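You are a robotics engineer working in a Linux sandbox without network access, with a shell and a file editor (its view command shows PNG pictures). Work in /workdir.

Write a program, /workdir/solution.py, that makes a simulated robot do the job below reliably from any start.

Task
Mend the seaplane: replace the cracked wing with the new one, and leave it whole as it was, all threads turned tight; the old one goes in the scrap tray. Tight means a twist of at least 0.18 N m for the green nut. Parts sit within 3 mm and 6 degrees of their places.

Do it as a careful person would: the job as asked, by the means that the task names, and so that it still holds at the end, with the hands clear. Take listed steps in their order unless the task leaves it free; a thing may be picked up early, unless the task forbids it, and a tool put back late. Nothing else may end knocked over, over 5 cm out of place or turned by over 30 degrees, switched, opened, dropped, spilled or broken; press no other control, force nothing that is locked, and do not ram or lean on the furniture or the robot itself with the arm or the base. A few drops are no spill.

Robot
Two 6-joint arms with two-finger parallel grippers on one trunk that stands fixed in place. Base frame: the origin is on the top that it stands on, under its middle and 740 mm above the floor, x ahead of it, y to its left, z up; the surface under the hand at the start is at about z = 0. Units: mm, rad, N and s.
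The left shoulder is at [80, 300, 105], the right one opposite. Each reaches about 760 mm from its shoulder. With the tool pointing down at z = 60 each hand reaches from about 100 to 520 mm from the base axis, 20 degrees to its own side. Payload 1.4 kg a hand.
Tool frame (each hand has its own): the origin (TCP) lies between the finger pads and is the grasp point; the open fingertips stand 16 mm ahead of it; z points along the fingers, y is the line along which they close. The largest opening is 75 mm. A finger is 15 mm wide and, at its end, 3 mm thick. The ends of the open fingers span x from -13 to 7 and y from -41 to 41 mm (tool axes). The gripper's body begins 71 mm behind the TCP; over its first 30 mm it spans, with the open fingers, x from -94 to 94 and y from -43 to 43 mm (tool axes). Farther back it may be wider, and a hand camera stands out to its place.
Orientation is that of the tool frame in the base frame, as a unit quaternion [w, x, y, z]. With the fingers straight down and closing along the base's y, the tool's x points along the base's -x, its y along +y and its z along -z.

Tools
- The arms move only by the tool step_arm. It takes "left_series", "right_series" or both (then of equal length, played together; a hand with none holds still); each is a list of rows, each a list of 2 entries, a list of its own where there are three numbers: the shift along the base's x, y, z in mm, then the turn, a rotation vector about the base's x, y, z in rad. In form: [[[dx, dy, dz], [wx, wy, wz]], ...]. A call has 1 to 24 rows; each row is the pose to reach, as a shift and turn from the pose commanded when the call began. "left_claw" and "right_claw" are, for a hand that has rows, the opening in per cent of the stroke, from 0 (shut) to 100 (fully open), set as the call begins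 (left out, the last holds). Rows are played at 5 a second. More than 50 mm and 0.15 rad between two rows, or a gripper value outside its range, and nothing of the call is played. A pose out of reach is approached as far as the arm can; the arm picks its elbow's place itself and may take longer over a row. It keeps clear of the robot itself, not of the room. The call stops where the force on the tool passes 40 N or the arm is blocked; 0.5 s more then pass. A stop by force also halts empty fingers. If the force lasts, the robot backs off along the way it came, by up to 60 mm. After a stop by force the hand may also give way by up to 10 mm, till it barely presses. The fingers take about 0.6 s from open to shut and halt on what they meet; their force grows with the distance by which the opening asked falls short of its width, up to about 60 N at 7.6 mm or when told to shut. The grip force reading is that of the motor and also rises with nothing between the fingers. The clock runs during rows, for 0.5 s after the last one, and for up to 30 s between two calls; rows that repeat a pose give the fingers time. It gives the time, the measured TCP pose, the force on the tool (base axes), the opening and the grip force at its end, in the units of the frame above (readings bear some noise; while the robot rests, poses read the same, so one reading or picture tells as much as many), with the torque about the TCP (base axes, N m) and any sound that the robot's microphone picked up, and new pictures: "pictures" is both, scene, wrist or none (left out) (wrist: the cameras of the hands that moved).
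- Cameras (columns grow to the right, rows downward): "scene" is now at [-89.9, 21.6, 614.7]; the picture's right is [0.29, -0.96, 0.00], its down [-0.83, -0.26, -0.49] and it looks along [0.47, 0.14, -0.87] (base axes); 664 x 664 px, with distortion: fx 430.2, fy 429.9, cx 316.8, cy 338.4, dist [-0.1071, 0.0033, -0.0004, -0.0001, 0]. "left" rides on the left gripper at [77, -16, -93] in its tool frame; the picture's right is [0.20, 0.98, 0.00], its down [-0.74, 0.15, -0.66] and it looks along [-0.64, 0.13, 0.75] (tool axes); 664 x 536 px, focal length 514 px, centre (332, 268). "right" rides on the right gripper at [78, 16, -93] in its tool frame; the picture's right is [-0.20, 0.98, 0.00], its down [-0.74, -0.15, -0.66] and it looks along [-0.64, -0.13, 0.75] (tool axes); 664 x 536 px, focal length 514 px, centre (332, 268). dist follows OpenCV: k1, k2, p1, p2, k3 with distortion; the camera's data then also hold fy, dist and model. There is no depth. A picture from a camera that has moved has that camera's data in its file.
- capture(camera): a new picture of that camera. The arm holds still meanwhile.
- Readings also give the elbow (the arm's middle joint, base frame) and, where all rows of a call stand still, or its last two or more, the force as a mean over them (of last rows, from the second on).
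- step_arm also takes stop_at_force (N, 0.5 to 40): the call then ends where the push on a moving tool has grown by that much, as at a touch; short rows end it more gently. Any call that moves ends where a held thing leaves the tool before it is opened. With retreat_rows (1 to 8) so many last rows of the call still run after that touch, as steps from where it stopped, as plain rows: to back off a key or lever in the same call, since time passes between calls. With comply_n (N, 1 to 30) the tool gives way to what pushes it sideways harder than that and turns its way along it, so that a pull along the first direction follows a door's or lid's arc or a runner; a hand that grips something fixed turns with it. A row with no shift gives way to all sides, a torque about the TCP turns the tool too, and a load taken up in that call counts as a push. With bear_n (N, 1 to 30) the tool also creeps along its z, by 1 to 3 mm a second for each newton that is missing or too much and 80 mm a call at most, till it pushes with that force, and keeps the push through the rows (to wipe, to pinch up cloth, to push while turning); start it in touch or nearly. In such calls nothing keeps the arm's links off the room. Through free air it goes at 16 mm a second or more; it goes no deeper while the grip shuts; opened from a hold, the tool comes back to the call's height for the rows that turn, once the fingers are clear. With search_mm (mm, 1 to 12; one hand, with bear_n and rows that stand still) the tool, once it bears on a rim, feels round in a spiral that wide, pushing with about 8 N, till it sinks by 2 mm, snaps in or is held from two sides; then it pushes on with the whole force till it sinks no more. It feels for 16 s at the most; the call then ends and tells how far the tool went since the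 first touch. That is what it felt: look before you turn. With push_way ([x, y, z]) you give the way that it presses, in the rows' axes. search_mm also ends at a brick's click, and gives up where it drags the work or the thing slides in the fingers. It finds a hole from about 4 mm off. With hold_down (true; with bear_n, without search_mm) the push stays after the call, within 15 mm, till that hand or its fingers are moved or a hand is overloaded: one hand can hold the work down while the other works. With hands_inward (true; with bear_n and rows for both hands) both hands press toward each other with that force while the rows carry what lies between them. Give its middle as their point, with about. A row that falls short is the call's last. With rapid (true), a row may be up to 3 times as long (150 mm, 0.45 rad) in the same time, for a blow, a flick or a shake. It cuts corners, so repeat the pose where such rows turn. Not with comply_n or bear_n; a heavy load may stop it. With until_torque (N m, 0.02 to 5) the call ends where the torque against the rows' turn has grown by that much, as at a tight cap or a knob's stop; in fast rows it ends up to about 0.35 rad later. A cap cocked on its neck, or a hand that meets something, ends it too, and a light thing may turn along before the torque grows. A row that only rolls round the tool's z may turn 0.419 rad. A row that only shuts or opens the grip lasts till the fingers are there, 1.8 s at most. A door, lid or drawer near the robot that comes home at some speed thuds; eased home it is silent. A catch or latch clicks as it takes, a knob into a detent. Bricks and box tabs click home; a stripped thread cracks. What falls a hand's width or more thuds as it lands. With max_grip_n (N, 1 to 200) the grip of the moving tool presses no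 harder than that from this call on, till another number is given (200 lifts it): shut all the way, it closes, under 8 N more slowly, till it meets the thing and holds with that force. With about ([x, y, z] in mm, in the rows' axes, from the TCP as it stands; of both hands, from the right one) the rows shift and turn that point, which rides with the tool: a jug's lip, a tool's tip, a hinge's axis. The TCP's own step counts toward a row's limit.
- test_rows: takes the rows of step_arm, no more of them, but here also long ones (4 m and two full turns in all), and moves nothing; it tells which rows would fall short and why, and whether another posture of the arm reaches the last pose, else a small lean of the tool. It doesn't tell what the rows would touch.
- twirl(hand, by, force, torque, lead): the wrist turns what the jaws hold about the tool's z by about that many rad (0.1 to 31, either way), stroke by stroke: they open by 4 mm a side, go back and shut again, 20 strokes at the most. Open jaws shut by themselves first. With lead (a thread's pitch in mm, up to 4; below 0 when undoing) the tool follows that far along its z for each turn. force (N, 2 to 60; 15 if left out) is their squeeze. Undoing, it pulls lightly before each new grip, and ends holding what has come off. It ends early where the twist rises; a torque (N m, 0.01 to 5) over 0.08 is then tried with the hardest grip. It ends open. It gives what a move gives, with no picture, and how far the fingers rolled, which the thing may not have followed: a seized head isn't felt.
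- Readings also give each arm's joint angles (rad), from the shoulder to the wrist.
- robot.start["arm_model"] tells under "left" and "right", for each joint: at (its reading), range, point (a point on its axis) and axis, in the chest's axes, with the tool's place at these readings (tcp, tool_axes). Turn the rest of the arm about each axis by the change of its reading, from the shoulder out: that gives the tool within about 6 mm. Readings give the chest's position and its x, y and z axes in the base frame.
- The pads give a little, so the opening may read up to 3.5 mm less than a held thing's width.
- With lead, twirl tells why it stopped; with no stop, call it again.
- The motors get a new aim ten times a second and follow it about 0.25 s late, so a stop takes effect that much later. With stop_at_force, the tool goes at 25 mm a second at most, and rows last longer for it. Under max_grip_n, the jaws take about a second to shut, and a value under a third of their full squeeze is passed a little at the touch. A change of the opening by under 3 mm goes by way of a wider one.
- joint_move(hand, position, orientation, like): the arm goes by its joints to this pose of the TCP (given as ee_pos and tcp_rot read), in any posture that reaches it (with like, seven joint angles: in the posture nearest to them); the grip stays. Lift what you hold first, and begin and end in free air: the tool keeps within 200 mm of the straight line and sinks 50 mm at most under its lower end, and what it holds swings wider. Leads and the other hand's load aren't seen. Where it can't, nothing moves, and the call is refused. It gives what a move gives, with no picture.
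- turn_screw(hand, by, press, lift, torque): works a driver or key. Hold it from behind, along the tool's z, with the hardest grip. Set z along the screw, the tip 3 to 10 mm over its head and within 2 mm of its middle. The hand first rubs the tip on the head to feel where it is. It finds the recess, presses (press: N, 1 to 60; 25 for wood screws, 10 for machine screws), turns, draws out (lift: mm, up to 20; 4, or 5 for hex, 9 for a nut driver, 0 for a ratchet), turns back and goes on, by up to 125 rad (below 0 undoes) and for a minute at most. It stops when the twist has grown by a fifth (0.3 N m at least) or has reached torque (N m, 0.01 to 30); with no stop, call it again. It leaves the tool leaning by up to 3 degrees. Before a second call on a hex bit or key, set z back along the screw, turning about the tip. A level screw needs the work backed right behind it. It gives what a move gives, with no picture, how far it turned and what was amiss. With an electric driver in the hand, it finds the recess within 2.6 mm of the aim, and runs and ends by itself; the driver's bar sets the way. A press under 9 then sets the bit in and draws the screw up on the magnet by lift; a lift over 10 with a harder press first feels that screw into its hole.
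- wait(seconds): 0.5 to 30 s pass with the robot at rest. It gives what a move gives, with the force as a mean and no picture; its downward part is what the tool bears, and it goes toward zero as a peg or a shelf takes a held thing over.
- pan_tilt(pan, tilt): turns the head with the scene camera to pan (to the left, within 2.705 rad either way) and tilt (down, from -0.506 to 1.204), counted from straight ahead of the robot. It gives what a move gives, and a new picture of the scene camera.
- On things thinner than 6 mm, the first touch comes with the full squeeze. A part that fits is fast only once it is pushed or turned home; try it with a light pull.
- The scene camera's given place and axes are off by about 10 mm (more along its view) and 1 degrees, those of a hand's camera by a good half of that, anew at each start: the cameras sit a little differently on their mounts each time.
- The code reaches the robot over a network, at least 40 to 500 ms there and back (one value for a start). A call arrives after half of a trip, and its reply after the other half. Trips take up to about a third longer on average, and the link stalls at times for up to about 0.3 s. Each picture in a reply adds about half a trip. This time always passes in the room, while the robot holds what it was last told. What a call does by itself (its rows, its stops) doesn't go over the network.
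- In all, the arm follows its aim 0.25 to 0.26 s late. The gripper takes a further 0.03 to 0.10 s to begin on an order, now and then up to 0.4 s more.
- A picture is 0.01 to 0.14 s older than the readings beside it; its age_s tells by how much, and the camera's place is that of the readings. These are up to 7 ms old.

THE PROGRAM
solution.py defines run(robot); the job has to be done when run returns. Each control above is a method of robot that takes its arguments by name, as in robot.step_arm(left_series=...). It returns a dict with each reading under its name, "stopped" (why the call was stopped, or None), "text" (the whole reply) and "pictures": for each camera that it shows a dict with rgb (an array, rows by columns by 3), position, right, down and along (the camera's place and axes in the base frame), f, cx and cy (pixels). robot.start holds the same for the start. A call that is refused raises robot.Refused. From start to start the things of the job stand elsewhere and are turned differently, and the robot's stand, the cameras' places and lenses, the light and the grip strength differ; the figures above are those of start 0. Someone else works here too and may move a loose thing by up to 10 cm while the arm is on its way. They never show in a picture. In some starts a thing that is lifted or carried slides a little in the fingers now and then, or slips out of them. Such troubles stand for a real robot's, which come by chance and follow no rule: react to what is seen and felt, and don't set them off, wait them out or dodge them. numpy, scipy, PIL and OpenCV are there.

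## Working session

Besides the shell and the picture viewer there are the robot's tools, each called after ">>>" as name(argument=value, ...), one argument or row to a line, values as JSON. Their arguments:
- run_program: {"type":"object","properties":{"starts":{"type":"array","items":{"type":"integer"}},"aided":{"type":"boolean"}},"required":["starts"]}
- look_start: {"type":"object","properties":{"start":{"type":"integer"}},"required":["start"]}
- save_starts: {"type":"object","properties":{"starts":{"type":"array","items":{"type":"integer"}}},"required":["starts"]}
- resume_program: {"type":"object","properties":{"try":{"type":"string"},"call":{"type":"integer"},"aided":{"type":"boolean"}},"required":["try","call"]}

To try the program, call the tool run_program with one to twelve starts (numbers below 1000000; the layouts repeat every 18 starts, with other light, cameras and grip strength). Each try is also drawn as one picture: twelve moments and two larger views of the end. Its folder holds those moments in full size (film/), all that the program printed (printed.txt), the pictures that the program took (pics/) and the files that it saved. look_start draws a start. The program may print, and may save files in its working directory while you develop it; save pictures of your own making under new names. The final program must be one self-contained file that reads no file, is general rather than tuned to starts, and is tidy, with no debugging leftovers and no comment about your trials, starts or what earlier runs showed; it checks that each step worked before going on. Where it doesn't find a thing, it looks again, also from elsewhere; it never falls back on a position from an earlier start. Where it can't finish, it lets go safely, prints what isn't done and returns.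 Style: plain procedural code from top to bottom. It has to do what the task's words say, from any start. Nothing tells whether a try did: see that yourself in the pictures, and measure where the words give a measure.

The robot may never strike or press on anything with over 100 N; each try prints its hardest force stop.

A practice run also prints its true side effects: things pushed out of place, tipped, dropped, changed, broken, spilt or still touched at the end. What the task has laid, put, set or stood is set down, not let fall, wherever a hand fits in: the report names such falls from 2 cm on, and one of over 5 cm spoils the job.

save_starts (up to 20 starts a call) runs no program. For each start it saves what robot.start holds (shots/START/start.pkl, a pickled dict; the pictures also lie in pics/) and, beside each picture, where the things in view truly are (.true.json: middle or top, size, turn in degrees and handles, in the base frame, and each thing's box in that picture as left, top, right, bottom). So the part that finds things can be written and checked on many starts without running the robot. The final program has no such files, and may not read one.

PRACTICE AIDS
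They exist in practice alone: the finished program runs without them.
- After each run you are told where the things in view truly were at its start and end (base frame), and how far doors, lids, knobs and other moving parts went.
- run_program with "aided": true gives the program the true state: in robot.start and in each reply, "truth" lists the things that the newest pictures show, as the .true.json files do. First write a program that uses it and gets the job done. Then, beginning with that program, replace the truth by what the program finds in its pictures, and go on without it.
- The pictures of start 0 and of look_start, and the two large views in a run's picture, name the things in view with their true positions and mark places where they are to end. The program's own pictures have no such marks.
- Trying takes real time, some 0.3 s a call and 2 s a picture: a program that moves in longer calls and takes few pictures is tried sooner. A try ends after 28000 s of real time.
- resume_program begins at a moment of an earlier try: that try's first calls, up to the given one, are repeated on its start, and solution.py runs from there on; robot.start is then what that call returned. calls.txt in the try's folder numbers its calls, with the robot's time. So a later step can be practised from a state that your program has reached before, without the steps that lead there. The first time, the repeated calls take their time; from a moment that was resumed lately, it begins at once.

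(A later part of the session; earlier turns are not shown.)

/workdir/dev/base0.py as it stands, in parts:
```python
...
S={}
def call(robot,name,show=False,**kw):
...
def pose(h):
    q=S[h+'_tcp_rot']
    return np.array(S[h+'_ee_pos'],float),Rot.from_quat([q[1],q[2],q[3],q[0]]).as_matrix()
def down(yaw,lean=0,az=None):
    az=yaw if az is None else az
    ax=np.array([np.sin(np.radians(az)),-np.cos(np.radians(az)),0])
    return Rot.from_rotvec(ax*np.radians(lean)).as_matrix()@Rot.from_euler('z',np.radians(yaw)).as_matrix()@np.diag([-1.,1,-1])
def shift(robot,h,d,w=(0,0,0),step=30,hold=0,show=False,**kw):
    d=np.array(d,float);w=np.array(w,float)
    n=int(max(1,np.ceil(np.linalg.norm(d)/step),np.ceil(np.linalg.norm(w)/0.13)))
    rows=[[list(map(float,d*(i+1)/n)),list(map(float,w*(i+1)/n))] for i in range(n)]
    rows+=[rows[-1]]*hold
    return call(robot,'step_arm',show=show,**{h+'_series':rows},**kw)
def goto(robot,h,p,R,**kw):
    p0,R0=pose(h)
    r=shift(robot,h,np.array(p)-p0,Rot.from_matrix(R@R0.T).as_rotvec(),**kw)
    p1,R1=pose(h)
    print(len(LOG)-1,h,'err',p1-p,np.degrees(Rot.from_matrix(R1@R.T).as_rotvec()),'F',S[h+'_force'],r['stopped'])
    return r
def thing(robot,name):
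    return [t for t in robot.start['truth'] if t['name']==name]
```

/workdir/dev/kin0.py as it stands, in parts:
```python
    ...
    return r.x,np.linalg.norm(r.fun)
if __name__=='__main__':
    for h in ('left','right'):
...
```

```bash
cd /workdir; ls runs/*/ runs/*/pics; head -c 6000 runs/002_start0/printed.txt; head -20 runs/002_start0/calls.txt | cut -c1-200
```

```text
runs/002_start0/:
calls.txt
film
film.png
im000_right.png
im001_right.png
im002_right.png
im003_right.png
im005_left.png
im005_scene.png
im006_left.png
im006_scene.png
im007_left.png
im007_scene.png
im008_left.png
im008_scene.png
im040_right.png
im040_scene.png
im041_right.png
im041_scene.png
log.pkl
pics
printed.txt
solution.py

runs/002_start0/pics:
000_left.json
000_left.png
000_right.json
000_right.png
000_scene.json
000_scene.png
001_right.json
001_right.png
002_right.json
002_right.png
003_right.json
003_right.png
005_right.json
005_right.png
007_left.json
007_left.png
007_scene.json
007_scene.png
008_left.json
008_left.png
008_scene.json
008_scene.png
009_left.json
009_left.png
009_scene.json
009_scene.png
010_left.json
010_left.png
010_scene.json
010_scene.png
048_right.json
048_right.png
048_scene.json
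048_scene.png
049_right.json
049_right.png
049_scene.json
049_scene.png
/workdir/runs/002_start0 ['.link', 'solution.py', 'printed.txt', 'pics'] ['Refused', '__class__', '__delattr__', '__dict__', '__dir__', '__doc__', '__eq__', '__firstlineno__', '__format__', '__ge__', '__getattr__', '__getattribute__', '__getstate__', '__gt__', '__hash__', '__init__', '__init_subclass__', '__le__', '__lt__', '__module__', '__ne__', '__new__', '__reduce__', '__reduce_ex__', '__repr__', '__setattr__', '__sizeof__', '__static_attributes__', '__str__', '__subclasshook__', '__weakref__', '_answer', '_n', 'start']
[{'name': 'seaplane body', 'centre': [259.0, 82.0, 70.0], 'size': [138.0, 237.0, 140.0], 'yaw': -70.0, 'tilt': 0, 'foot_top_z': [0.0, 140.0]}, {'name': 'new wing', 'centre': [385.0, 329.0, 19.0], 'size': [270.0, 48.0, 10.0], 'yaw': 33.0, 'tilt': 0, 'foot_top_z': [14.0, 24.0]}, {'name': 'cabin block', 'centre': [228.0, 71.0, 100.0], 'size': [94.0, 42.0, 36.0], 'yaw': -70.0, 'tilt': 0, 'foot_top_z': [82.0, 118.0]}, {'name': 'yellow wing', 'centre': [228.0, 71.0, 123.0], 'size': [240.0, 48.0, 10.0], 'yaw': -70.0, 'tilt': 0, 'foot_top_z': [118.0, 128.0]}, {'name': 'green nut', 'centre': [217.0, 102.0, 136.0], 'size': [27.0, 31.0, 16.0], 'yaw': -70.0, 'tilt': 0, 'foot_top_z': [128.0, 144.0]}, {'name': 'green nut', 'centre': [239.0, 40.0, 136.0], 'size': [27.0, 31.0, 16.0], 'yaw': -70.0, 'tilt': 0, 'foot_top_z': [128.0, 144.0]}, {'name': 'cracked wing', 'centre': [228.0, 71.0, 77.0], 'size': [270.0, 48.0, 10.0], 'yaw': -70.0, 'tilt': 0, 'foot_top_z': [72.0, 82.0]}, {'name': 'scrap', 'top': [355.0, -120.0, 4.0], 'size': [104.0, 314.0], 'yaw': -90.0}, {'name': 'wing rest', 'centre': [385.0, 329.0, 7.0], 'size': [64.0, 182.0, 14.0], 'yaw': -57.0, 'tilt': 0, 'foot_top_z': [0.0, 14.0]}, {'name':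 'scrap tray', 'centre': [355.0, -120.0, 14.0], 'size': [110.0, 320.0, 28.0], 'yaw': -90.0, 'tilt': 0, 'foot_top_z': [0.0, 28.0]}, {'name': 'seaplane leaflet', 'centre': [645.0, 175.0, 133.0], 'size': [420.0, 193.0, 265.0], 'yaw': -87.0, 'tilt': 0, 'foot_top_z': [0.0, 265.0]}]
0 step_arm -> time_s: 2.0
left_ee_pos: [399.4, 297.0, 111.6]
left_tcp_rot: [-0.006, -0.001, 1.0, -0.002]
left_force: [0.3, 0.4, -0.6]
left_mean force: [0.01, -0.1, 0.28]
left_moment: [0.0, -0.02, -0.02]
left_grip_width: 74.8
left_grip_force: 0.1
left_joint angles: [0.007, 0.447, 0.0, 1.333, 1.374, 1.567, 0.007]
left_elbow: [194.4, 297.3, 344.2]
right_ee_pos: [399.2, -296.5, 118.8]
right_tcp_rot: [-0.015, 0.0, 1.0, 0.003]
right_force: [0.5, 0.2, 0.0]
right_mean force: [-0.21, -0.09, 0.04]
right_moment: [-0.04, 0.04, 0.0]
right_grip_width: 53.0
right_grip_force: 0.1
right_joint angles: [0.007, 0.464, 0.0, 1.279, 1.426, 1.566, 0.007]
right_elbow: [197.5, -299.6, 340.4]
right joints allow a turn about the tool's z of: [2.094, -2.094]
chest position: [-0.0, 0.1, 105.2]
chest axes: [[1.0, 0.0, 0.0], [0.0, 1.0, 0.0], [0.0, 0.0, 1.0]]
head pan, tilt: [0.298, 1.058]
4 left err [-0.6  0.2 -1. ] [-0.34 -0.04 -0.06] F [-0.6, 0.3, -1.3] None
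5 step_arm -> time_s: 13.9
left_ee_pos: [200.1, 111.6, 248.5]
left_tcp_rot: [0.194, 0.44, 0.872, -0.095]
left_force: [-1.2, 0.2, -1.6]
left_moment: [-0.03, -0.06, 0.04]
left_grip_width: 74.8
left_grip_force: 0.0
left_joint angles: [0.935, -0.255, 0.0, 1.55, 1.408, 1.578, 0.002]
left_elbow: [31.6, 338.5, 364.6]
right_ee_pos: [399.2, -296.5, 118.8]
right_tcp_rot: [-0.015, 0.0, 1.0, 0.003]
right_force: [0.0, 0.1, 0.0]
right_moment: [0.02, 0.01, 0.0]
right_grip_width: 74.8
right_grip_force: 0.1
right_joint angles: [0.007, 0.464, 0.0, 1.279, 1.426, 1.566, 0.007]
right_elbow: [197.5, -299.6, 340.4]
left joints allow a turn about the tool's z of: [2.269, -2.269]
chest position: [-0.0, 0.1, 105.2]
chest axes: [[1.0, 0.0, 0.0], [0.0, 1.0, 0.0], [0.0, 0.0, 1.0]]
head pan, tilt: [0.298, 1.058]
5 left err [ 0.1  1.6 -1.5] [ 0.22 -0.2   0.51] F [-1.2, 0.2, -1.6] None
6 left err [-0.3 -1.3  0.8] [-0.51 -0.    0.01] F [-1.8, 2.7, -2.0] None
7 left err [ 1.2 -2.8  1.3] [ 0.55 -0.14 -0.36] F [0.2, -0.5, 0.6] None
8 left err [-1.8  3.5  0. ] [ 0.26  0.32 -0.67] F [-1.4, 1.6, -2.3] None
[215.9 105.5 175.1] [0.792, 0.066, 0.0, 1.559, 1.522, 1.569, 0.611]
[217.  105.9 174.8] [0.789, 0.066, 0.0, 1.559, 1.52, 1.569, 0.609]
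[217.5 106.1 174.7] [0.785, 0.068, 0.0, 1.559, 1.52, 1.569, 0.609]
[218.1 106.5 174.8] [0.784, 0.068, 0.0, 1.559, 1.52, 1.569, 0.607]
[219.2 105.9 174.8] [0.782, 0.072, 0.0, 1.553, 1.52, 1.569, 0.607]
[220.7 106.4 174.6] [0.777, 0.075, 0.0, 1.552, 1.52, 1.569, 0.602]
[221.  105.4 175.4] [0.78, 0.075, 0.0, 1.546, 1.52, 1.569, 0.604]
[220.9 105.6 175.5] [0.78, 0.075, 0.0, 1.546, 1.52, 1.569, 0.602]
[220.6 105.3 175.6] [0.78, 0.073, 0.0, 1.546, 1.52, 1.569, 0.604]
[219.8 104.8 175.6] [0.784, 0.073, 0.0, 1.546, 1.52, 1.569, 0.607]
[219.4 104.7 175.5] [0.785, 0.073, 0.0, 1.548, 1.52, 1.569, 0.607]
[217.8 105.3 175.2] [0.787, 0.07, 0.0, 1.555, 1.52, 1.569, 0.611]
[216.8 105.6 174.8] [0.789, 0.068, 0.0, 1.559, 1.52, 1.569, 0.611]
[215.8 105.  174.6] [0.792, 0.068, 0.0, 1.559, 1.522, 1.569, 0.614]
[215.6 105.5 174.1] [0.792, 0.065, 0.0, 1.564, 1.518, 1.569, 0.614]
[214.3 105.4 173.5] [0.796, 0.061, 0.0, 1.571, 1.515, 1.569, 0.618]
[215.1 105.  172.8] [0.796, 0.061, 0.0, 1.573, 1.511, 1.569, 0.618]
[215.1 104.9 170.9] [0.796, 0.061, 0.0, 1.581, 1.504, 1.569, 0.618]
[215.2 105.  170. ] [0.794, 0.061, 0.0, 1.585, 1.501, 1.569, 0.618]
[214.9 104.9 168.9] [0.796, 0.061, 0.0, 1.588, 1.497, 1.569, 0.618]
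[215.1 105.  167.9] [0.796, 0.061, 0.0, 1.593, 1.494, 1.569, 0.618]
[214.6 105.1 167.6] [0.796, 0.061, 0.0, 1.595, 1.494, 1.569, 0.618]
[213.8 105.3 168. ] [0.798, 0.059, 0.0, 1.595, 1.496, 1.569, 0.62]
[214.4 105.5 167.5] [0.796, 0.061, 0.0, 1.595, 1.494, 1.569, 0.618]
[214.3 105.1 168.8] [0.798, 0.061, 0.0, 1.592, 1.497, 1.569, 0.62]
[215.5 104.6 169.9] [0.796, 0.061, 0.0, 1.585, 1.497, 1.569, 0.618]
[214.8 104.3 170.2] [0.798, 0.059, 0.0, 1.585, 1.499, 1.569, 0.62]
[215.5 104.1 171.3] [0.796, 0.061, 0.0, 1.58, 1.501, 1.569, 0.618]
[215.4 104.1 173.1] [0.796, 0.061, 0.0, 1.573, 1.506, 1.569, 0.618]
[215.2 101 2.0 s step_arm
2 4.3 s step_arm
3 6.7 s step_arm
4 9.2 s step_arm
5 11.4 s step_arm
6 13.9 s step_arm
7 16.1 s step_arm
8 17.9 s step_arm
9 21.1 s step_arm
10 22.6 s step_arm
11 23.7 s step_arm
12 24.8 s step_arm
13 26.0 s step_arm
14 27.1 s step_arm
15 28.2 s step_arm
16 29.4 s step_arm
17 30.6 s step_arm
18 31.7 s step_arm
19 32.9 s step_arm
20 34.1 s step_arm
```

```bash
cd /workdir; cat > dev/mont.py <<'E'
import sys,cv2,numpy as np
def mont(files,cols=3,out='/tmp/m.png',scale=1.0):
    ims=[cv2.imread(f) if isinstance(f,str) else f for f in files]
    if scale!=1: ims=[cv2.resize(i,None,fx=scale,fy=scale,interpolation=cv2.INTER_AREA if scale<1 else cv2.INTER_CUBIC) for i in ims]
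    H=max(i.shape[0] for i in ims);W=max(i.shape[1] for i in ims)
    rows=(len(ims)+cols-1)//cols
    o=np.zeros((rows*H,min(cols,len(ims))*W,3),np.uint8)
    for k,i in enumerate(ims):
        i=i.copy()
        if isinstance(files[k],str): cv2.putText(i,files[k].split('/')[-1][:-4],(4,16),0,0.5,(255,0,255),1)
        o[k//cols*H:k//cols*H+i.shape[0],k%cols*W:k%cols*W+i.shape[1]]=i
    cv2.imwrite(out,o)
if __name__=='__main__':
    mont(sys.argv[3:],int(sys.argv[1]),scale=float(sys.argv[2]))
E
cd runs/002_start0; python3 ../../dev/mont.py 3 1 im00[0-2]_right.png im00[5-8]_left.png im04*_right.png; cp /tmp/m.png /tmp/m1.png;  python3 ../../dev/mont.py 3 1 im00[6-8]_scene.png
```

```text
(no output)
```

View /tmp/m1.png

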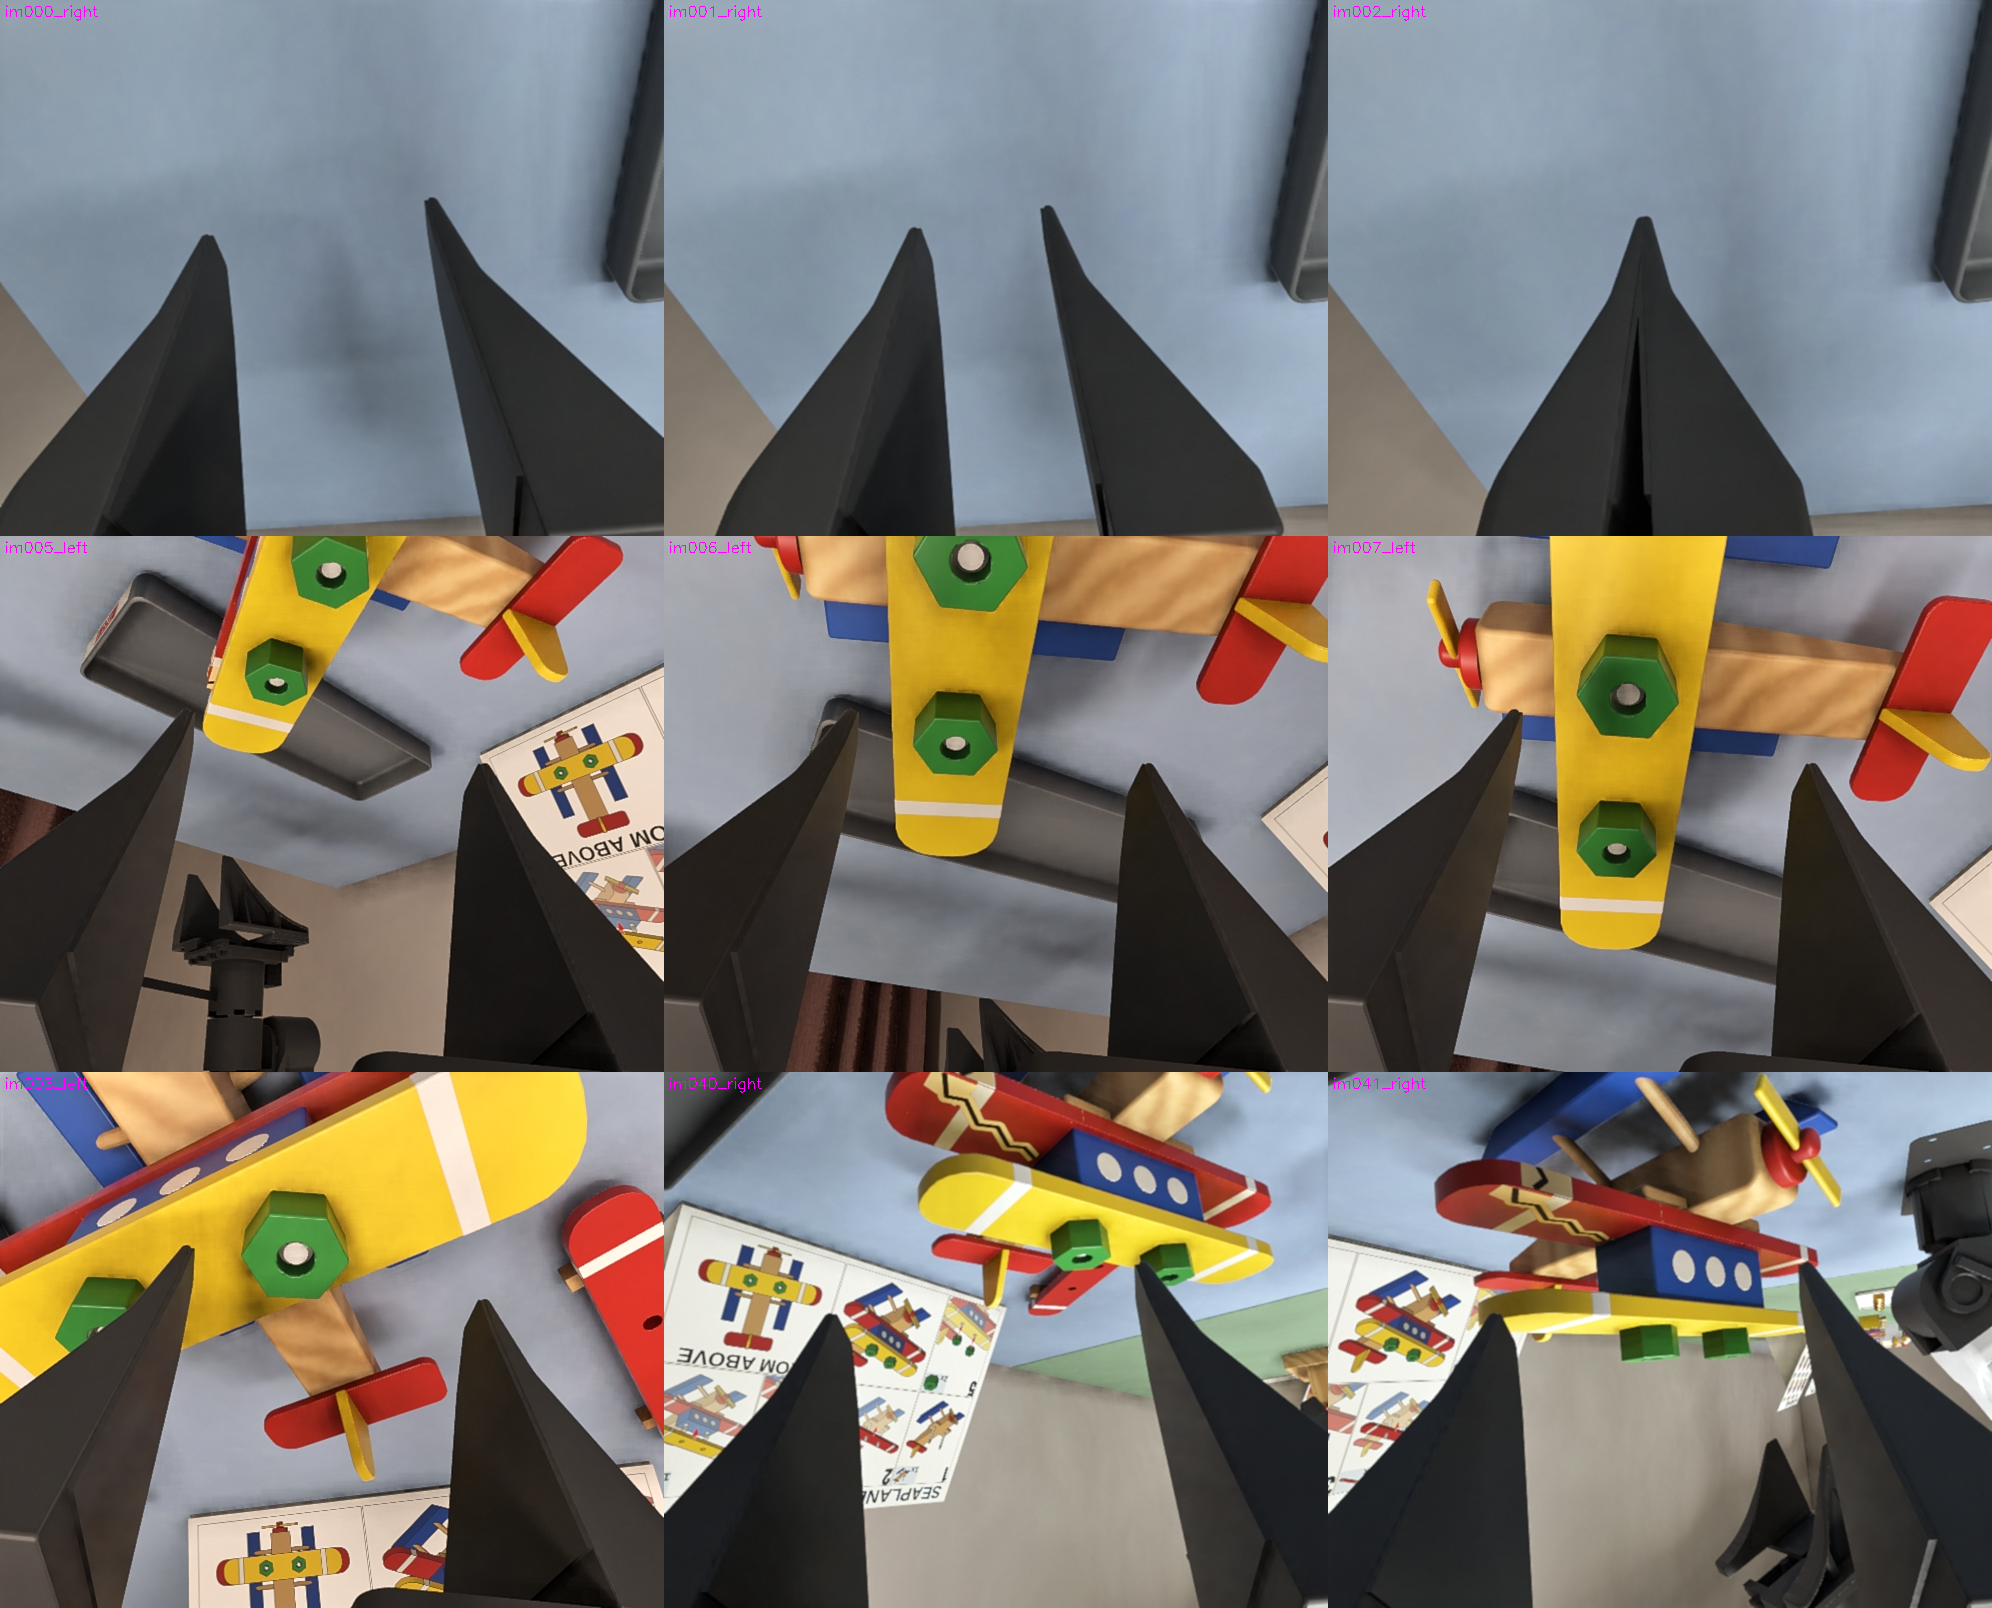

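View /tmp/m.png

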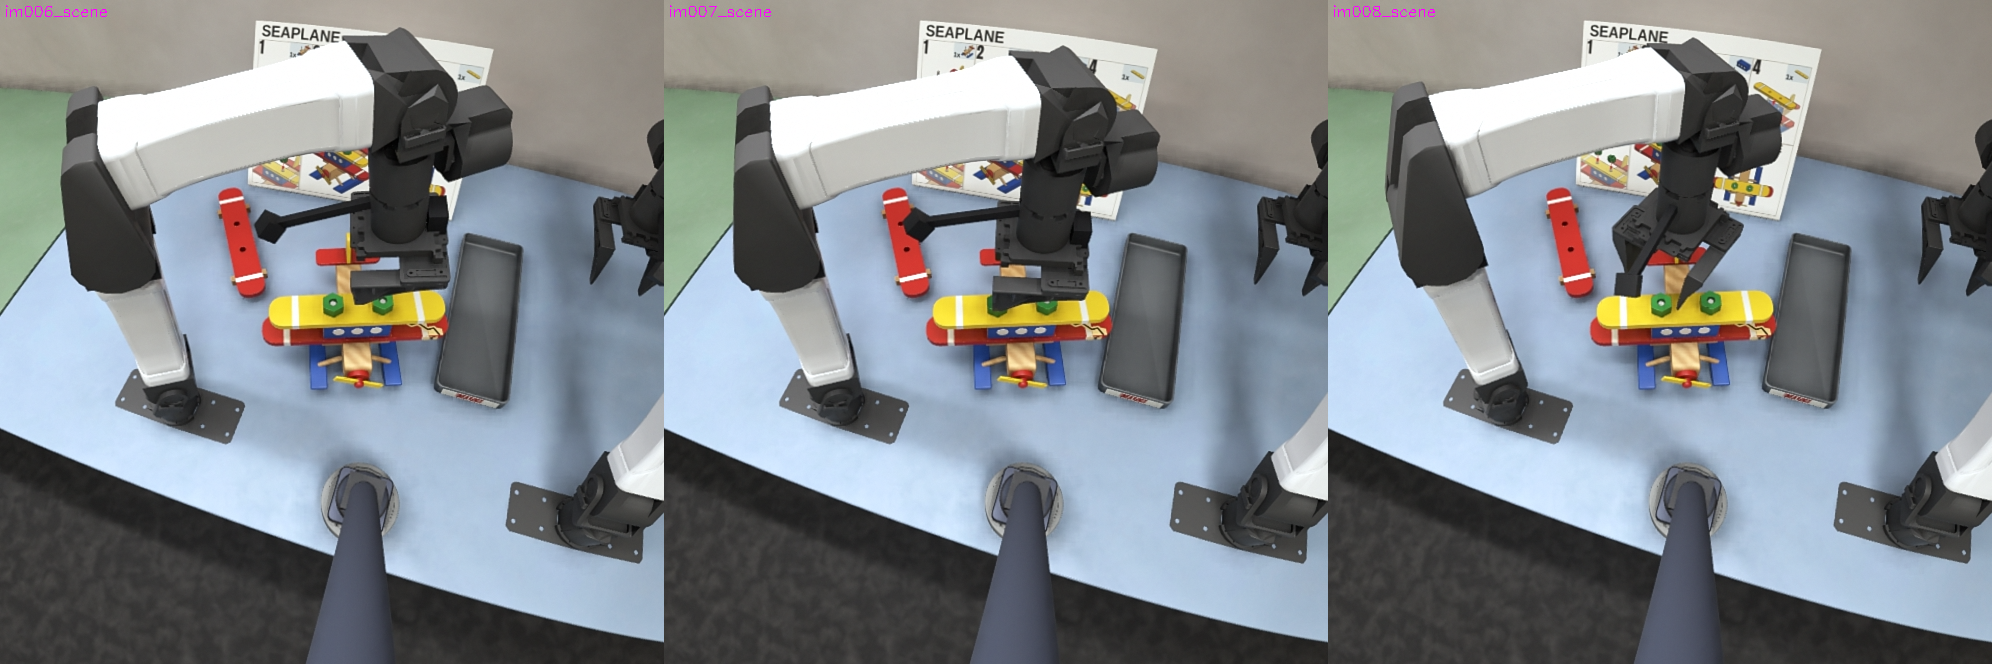

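```bash
cd /workdir; cat dev/base0.py > solution.py; cat >> solution.py <<'E'
def run(robot):
    S.update(robot.start)
    goto(robot,'left',[400,280,260],down(0,30))
    goto(robot,'right',[400,-280,260],down(0,30))
    goto(robot,'left',[300,20,270],down(-10,35))
    goto(robot,'right',[330,-100,300],down(90,50,75),pictures='both')
    goto(robot,'right',[330,-70,300],down(90,50,75),pictures='both')
    shift(robot,'left',[0,0,0],hold=3,left_claw=0)
    call(robot,'capture',camera='right')
    goto(robot,'right',[350,-70,320],down(90,55,75),pictures='both')
    goto(robot,'right',[350,-100,260],down(90,45,75),pictures='both')
    goto(robot,'right',[300,-100,260],down(90,45,75),pictures='both')
E
```

```text
(no output)
```

>>> run_program(
  starts=[1],
)

```text
start 1: the program ran to its end; ended at 18 s after 10 calls; force stops 0; side effects: none; picture: runs/003_start1/film.png
truly, at the start (base frame, mm): seaplane body middle [213.0, -7.0, 70.0], turned -91.0 degrees; new wing middle [233.0, 191.0, 19.0], turned 5.0 degrees; cabin block middle [180.0, -6.0, 100.0], turned -91.0 degrees; yellow wing middle [180.0, -6.0, 123.0], turned -91.0 degrees; green nut middle [181.0, 27.0, 136.0], turned -91.0 degrees; green nut middle [179.0, -39.0, 136.0], turned -91.0 degrees; cracked wing middle [180.0, -6.0, 77.0], turned -91.0 degrees; scrap top [355.0, -220.0, 4.0], turned -90.0 degrees; scrap tray middle [355.0, -220.0, 14.0], turned -90.0 degrees; wing rest middle [233.0, 191.0, 7.0], turned -85.0 degrees; seaplane leaflet middle [663.0, -27.0, 133.0], turned -90.0 degrees
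truly, at the end (base frame, mm): seaplane body middle [213.0, -7.0, 70.0], turned -91.0 degrees; new wing middle [233.0, 191.0, 19.0], turned 5.0 degrees; cabin block middle [180.0, -6.0, 100.0], turned -91.0 degrees; yellow wing middle [180.0, -6.0, 123.0], turned -91.0 degrees; green nut middle [181.0, 27.0, 136.0], turned -91.0 degrees; green nut middle [179.0, -39.0, 136.0], turned -91.0 degrees; cracked wing middle [180.0, -6.0, 77.0], turned -91.0 degrees; scrap top [355.0, -220.0, 4.0], turned -90.0 degrees; scrap tray middle [355.0, -220.0, 14.0], turned -90.0 degrees; wing rest middle [233.0, 191.0, 7.0], turned -85.0 degrees; seaplane leaflet middle [663.0, -27.0, 133.0], turned -90.0 degrees
0 left err [-0.7 -0.6 -3.3] [-0.13  0.57 -0.39] F [-0.1, 0.2, -2.1] None
1 right err [ 0.3  0.3 -3.7] [0.35 0.82 0.45] F [1.1, -0.3, 0.4] None
2 left err [-0.6  0.   4.3] [ 0.23 -0.44 -0.02] F [-1.5, 3.7, -4.5] None
3 right err [ 0.1 -0.4  2.5] [ 0.86 -0.05 -0.55] F [-1.6, -0.5, -2.8] None
4 right err [-3.3  0.3  0.1] [-0.09 -0.22  0.43] F [-1.8, -1.2, -3.1] None
7 right err [-0.3  0.   0.5] [-0.01  0.11  0.15] F [-3.1, -0.3, -4.4] None
8 right err [0.6 1.2 0.5] [ 0.28  0.21 -0.06] F [2.9, 0.9, 2.7] None
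9 right err [ 1.4 -0.7 -0.4] [-0.27  0.11  0.19] F [1.9, 0.0, 1.7] None
```

```bash
cd /workdir; cd $(ls -d runs/* | tail -1); pwd; python3 ../../dev/mont.py 3 1 im*_right.png
```

```text
/workdir/runs/003_start1
```

View /tmp/m.png

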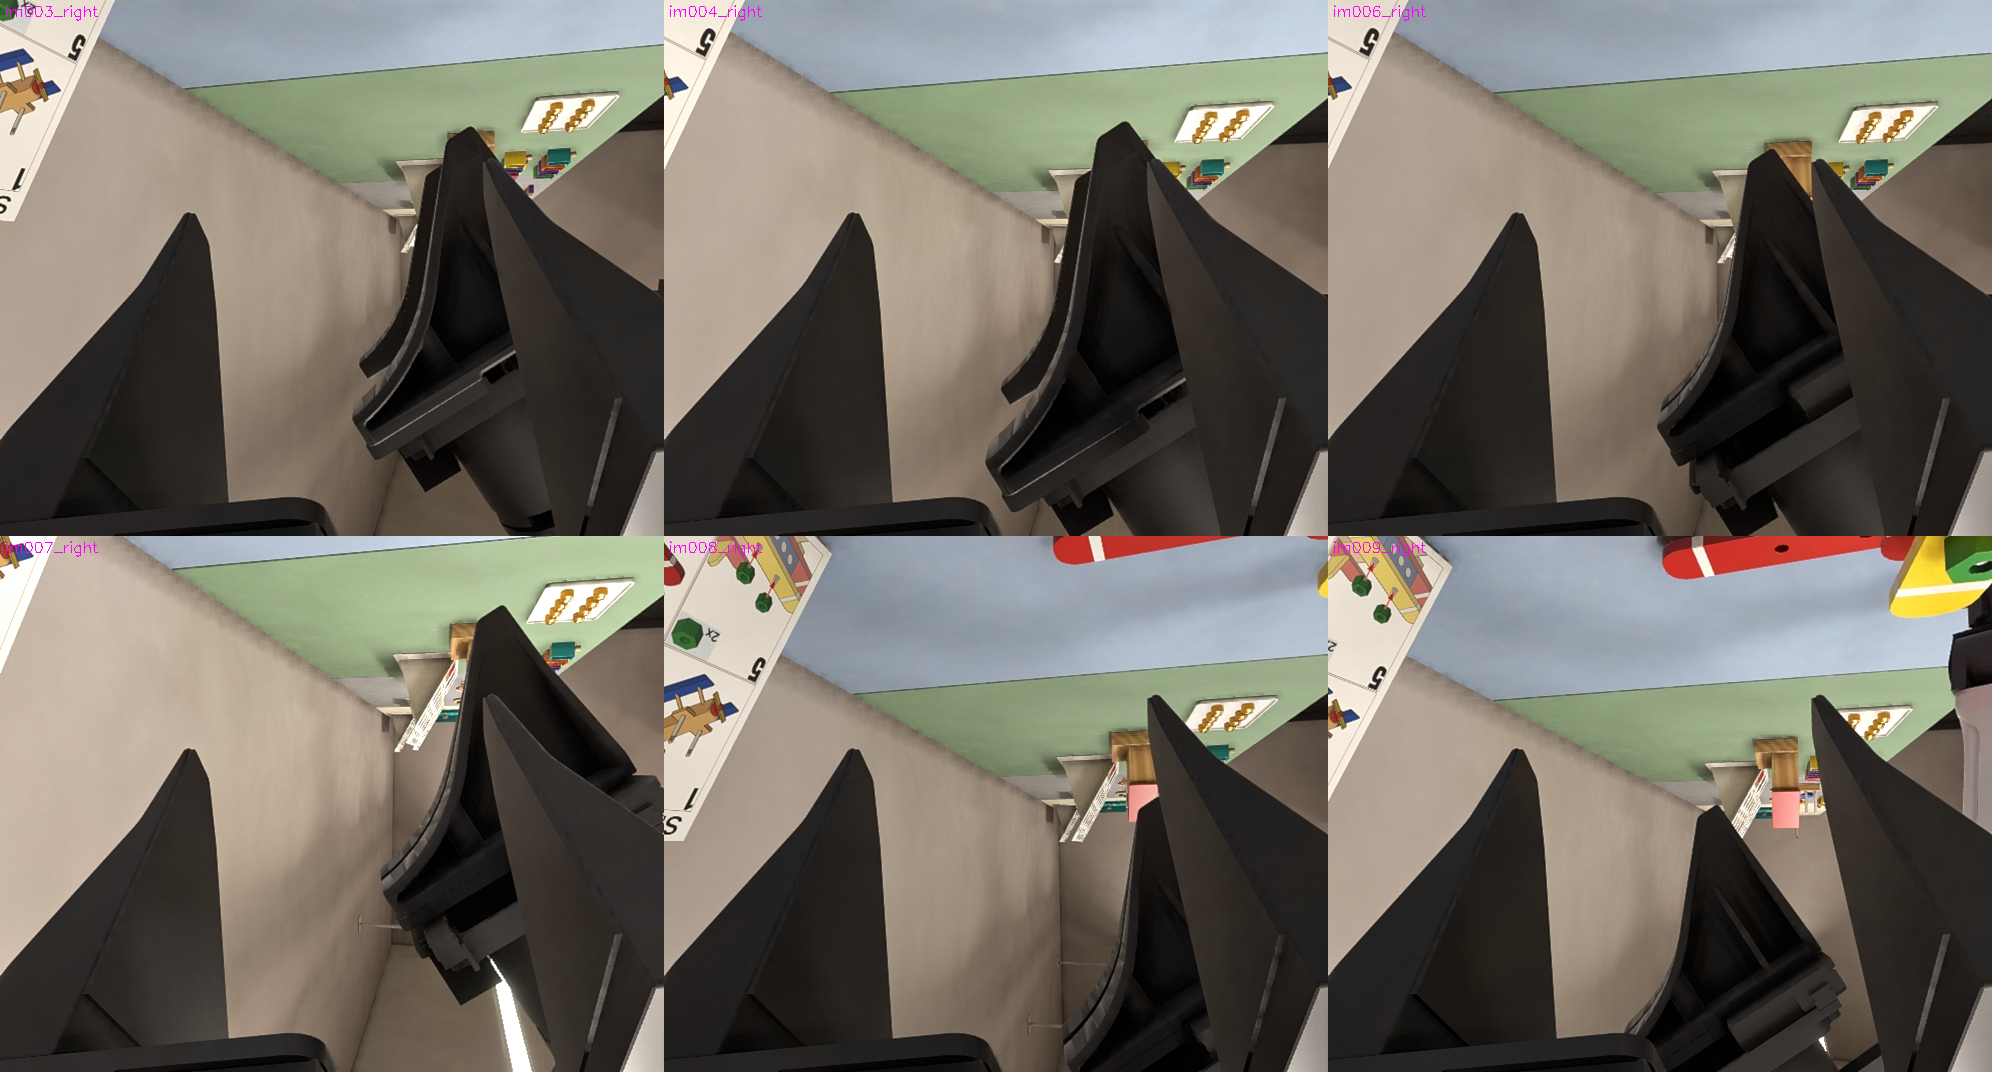

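```bash
cd /workdir/dev; cat > kin2.py <<'E'
from kin0 import *
for hand in ('left','right'):
  P=[]
  for s in range(18):
    st=pickle.load(open(f'../shots/{s}/start.pkl','rb'))
    m=st['arm_model'][hand];q=np.array([0,0,0,np.pi/2,np.pi/2,np.pi/2,0])
    R=np.eye(3);t=np.zeros(3);o=[]
    for i in range(7):
        a=np.array(m['axis'][i]);
        if not a.any(): continue
        a=a/np.linalg.norm(a);p=np.array(m['point'][i])
        o.append(np.r_[R@p+t+[0,0,105],R@a])
        Ri=Rot.from_rotvec(a*(q[i]-m['at'][i])).as_matrix()
        t=t+R@(p-Ri@p);R=R@Ri
    o.append(np.r_[R@np.array(m['tcp'])+t+[0,0,105],0,0,0])
    P.append(o)
  print(np.mean(P,0),np.std(P,0).max())
  C=[]
  for s in range(18):
    st=pickle.load(open(f'../shots/{s}/start.pkl','rb'))
    q=st[hand+'_tcp_rot'];R=Rot.from_quat([q[1],q[2],q[3],q[0]]).as_matrix();p=st['pictures'][hand]
    C.append(np.r_[R.T@(p['position']-st[hand+'_ee_pos']),R.T@p['right'],R.T@p['down'],R.T@p['along'],p['f']])
  np.set_printoptions(precision=4)
  print(np.mean(C,0),np.std(C,0))
E
python3 kin2.py
```

```text
[[ 60.    300.     64.1     0.      0.     -1.   ]
 [ 80.001 299.958 105.      0.      1.      0.   ]
 [ 80.    299.983 369.04    0.      1.     -0.   ]
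 [324.987 299.972 429.036   0.      1.     -0.   ]
 [364.482 300.014 355.031   1.     -0.     -0.   ]
 [324.988 299.995 319.734   0.     -0.      1.   ]
 [280.981 300.002 188.735   0.      0.      0.   ]] 0.04425561071308681
[ 77.5642 -16.032  -93.3566   0.2029   0.9792  -0.0004  -0.7387   0.1528  -0.6565  -0.6428   0.1335   0.7544 513.5   ] [0.4616 0.3194 0.2399 0.0008 0.0002 0.0013 0.0012 0.0011 0.0012 0.0012 0.001  0.0011 0.    ]
[[  60.     -300.       64.1       0.        0.        1.    ]
 [  80.0006 -299.9686  105.        0.        1.        0.    ]
 [  79.9775 -299.9721  369.0216    0.        1.        0.    ]
 [ 324.9833 -299.9657  429.038     0.        1.        0.    ]
 [ 364.489  -299.9965  355.0284   -1.       -0.       -0.    ]
 [ 324.9867 -299.9947  319.7386    0.        0.       -1.    ]
 [ 280.9791 -299.9946  188.7358    0.        0.        0.    ]] 0.0416532062819681
[ 77.6082  16.0262 -94.0354  -0.2024   0.9793   0.0001  -0.7388  -0.1526  -0.6564  -0.6428  -0.1329   0.7544 513.5   ] [0.6684 0.6404 0.1987 0.0009 0.0002 0.0013 0.0009 0.0012 0.001  0.001  0.0011 0.0009 0.    ]
```

```bash
cd /workdir; cat > dev/kin.py <<'E'
import numpy as np
from scipy.spatial.transform import Rotation as Rot
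SIDE={'left':1.0,'right':-1.0}
FLIP=np.diag([-1.,1,-1])
def rx(a): c,s=np.cos(a),np.sin(a); return np.array([[1,0,0],[0,c,-s],[0,s,c]])
def ry(a): c,s=np.cos(a),np.sin(a); return np.array([[c,0,s],[0,1,0],[-s,0,c]])
def rz(a): c,s=np.cos(a),np.sin(a); return np.array([[c,-s,0],[s,c,0],[0,0,1]])
LO=np.radians([-140,-88,-88,-176,-88,-118]);HI=np.radians([140,118,85,-2,88,118])
def chain(h,a):
    R1=rz(a[0]);p0=np.array([60,300*SIDE[h],0.])
    p2=p0+R1@[20,0,105];R2=R1@ry(a[1])
    p3=p2+R2@[0,0,264.03];R3=R2@ry(a[2])
    p4=p3+R3@[245,0,60];R4=R3@ry(a[3])
    p5=p4+R4@[0,0,-74];R5=R4@rx(a[4]);R6=R5@rz(a[5])@FLIP
    return [p0,p2,p3,p4,p5,p5],[R1[:,2],R1[:,1],R1[:,1],R1[:,1],R4[:,0],R5[:,2]],p5+R6@[44,0,166.3],R6
def fk(h,a): return chain(h,a)[2:]
def ik(h,p,R):
    w=p-R@[44,0,166.3]-[60,300*SIDE[h],0]
    a1=np.arctan2(w[1],w[0])
    M=rz(-a1)@R@FLIP
    a5=np.arcsin(-M[1,2]);phi=np.arctan2(M[0,2],M[2,2]);a6=np.arctan2(M[1,0],M[1,1])
    x=np.hypot(w[0],w[1])-20+74*np.sin(phi);z=w[2]-105+74*np.cos(phi)
    l1,l2=264.03,np.hypot(245,60);d=np.hypot(x,z)
    if d>l1+l2-1: return None
    a2=np.arctan2(x,z)-np.arccos((l1*l1+d*d-l2*l2)/(2*l1*d))
    a3=np.pi-np.arccos((l1*l1+l2*l2-d*d)/(2*l1*l2))-np.arctan2(245,60)
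    return np.array([a1,a2,a3,phi-a2-a3,a5,a6])
def margin(h,p,R):
    a=ik(h,p,R)
    return -1 if a is None else np.degrees(min((a-LO).min(),(HI-a).min()))
def from_q(h,q):
    s=SIDE[h];return np.array([-s*q[0],q[1],q[3]-np.pi/2,q[4]-np.pi/2,s*(q[5]-np.pi/2),s*q[6]])
E
python3 - <<'E'
import sys;sys.path.insert(0,'dev')
from kin import *
import pickle
np.set_printoptions(precision=3,suppress=True,linewidth=160)
L=pickle.load(open('runs/002_start0/log.pkl','rb'))
for i in (5,6,7,8,40,41):
    r=L[i][2]
    for h in L[i][3]:
        if h=='scene':continue
        a=from_q(h,r[h+'_joint angles']);p,R=fk(h,a);q=r[h+'_tcp_rot'];Rr=Rot.from_quat([q[1],q[2],q[3],q[0]]).as_matrix()
        c=L[i][3][h]
        print(h,p-r[h+'_ee_pos'],np.degrees(Rot.from_matrix(R@Rr.T).as_rotvec()),ik(h,p,R)-a, Rr.T@(c['position']-r[h+'_ee_pos']),R.T@(c['position']-p))
E
cat dev/kin.py dev/base0.py > solution.py; cat >> solution.py <<'E'
def run(robot):
    S.update(robot.start)
    rng=np.random.default_rng(int(robot.start['pictures']['scene']['f']*10))
    w=thing(robot,'yellow wing')[0];c=np.array(w['centre'])
    pickle.dump(robot.start,open('start.pkl','wb'))
    for h in ('left','right'):
        s=SIDE[h]
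        goto(robot,h,[360,280*s,240],down(0,30))
        n=0;prev=None
        while n<30:
            p=c+[rng.uniform(-90,70),rng.uniform(-90,90),0];p[2]=rng.uniform(175,250) if rng.random()<0.5 else rng.uniform(175,190)
            az=np.degrees(np.arctan2(p[1]-300*s,p[0]-60))
            R=Rot.from_rotvec(rng.normal(0,0.12,3)).as_matrix()@down(az+rng.uniform(-110,110),rng.uniform(0,25),az)
            if margin(h,p,R)<1 or p[0]>400 or p[0]<130: continue
            cp=p+R@[77.6,-16*s,-93.7];al=R@[-.643,.133*s,.754];dn=R@[-.7388,.1527*s,-.6565];rt=np.cross(dn,al)
            v=c-cp;u=514*(v@rt)/(v@al);vv=514*(v@dn)/(v@al)
            if abs(u)>130 or not -200<vv<0: continue
            a=ik(h,p,R)
            if prev is not None and abs(a[5]-prev[5])>1.6: continue
            p0,R0=pose(h)
            if min(margin(h,p0+(p-p0)*t,Rot.from_rotvec(Rot.from_matrix(R@R0.T).as_rotvec()*t).as_matrix()@R0) for t in (.25,.5,.75))<0: continue
            prev=a;n+=1
            goto(robot,h,p,R,pictures='wrist',hold=1,**{h+'_claw':float(rng.choice([100,100,100,80,60,40,20,0]))})
        p0,R0=pose(h);az=np.degrees(np.arctan2(p0[1]-300*s,p0[0]-60))
        goto(robot,h,[p0[0],p0[1],250],down(az,35))
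        goto(robot,h,[360,300*s,240],down(0,30))
E
```

```text
left [ 0.348 -0.032  0.204] [-0.131 -0.143  0.192] [ 0. -0.  0.  0. -0.  0.] [ 77.523 -16.66  -93.161] [ 77.557 -16.518 -93.366]
left [0.253 0.065 0.159] [-0.056 -0.093 -0.034] [-0. -0.  0.  0.  0.  0.] [ 77.611 -16.52  -93.28 ] [ 77.511 -16.743 -93.274]
left [ 0.345  0.303 -0.098] [0.001 0.043 0.076] [ 0.  0. -0.  0.  0.  0.] [ 77.462 -16.309 -93.196] [ 77.338 -16.691 -93.261]
left [-0.3   -0.126  0.113] [-0.029  0.05  -0.045] [-0.  0.  0. -0. -0.  0.] [ 77.92  -16.485 -93.565] [ 77.706 -16.429 -93.383]
right [ 0.055  0.207 -0.214] [-0.003  0.009 -0.041] [ 0.  0. -0.  0.  0.  0.] [ 77.921  15.906 -94.46 ] [ 77.993  15.771 -94.75 ]
right [ 0.013 -0.047  0.1  ] [ 0.018  0.029 -0.012] [-0. -0.  0.  0.  0. -0.] [ 77.643  16.178 -94.532] [ 77.678  16.183 -94.441]
```

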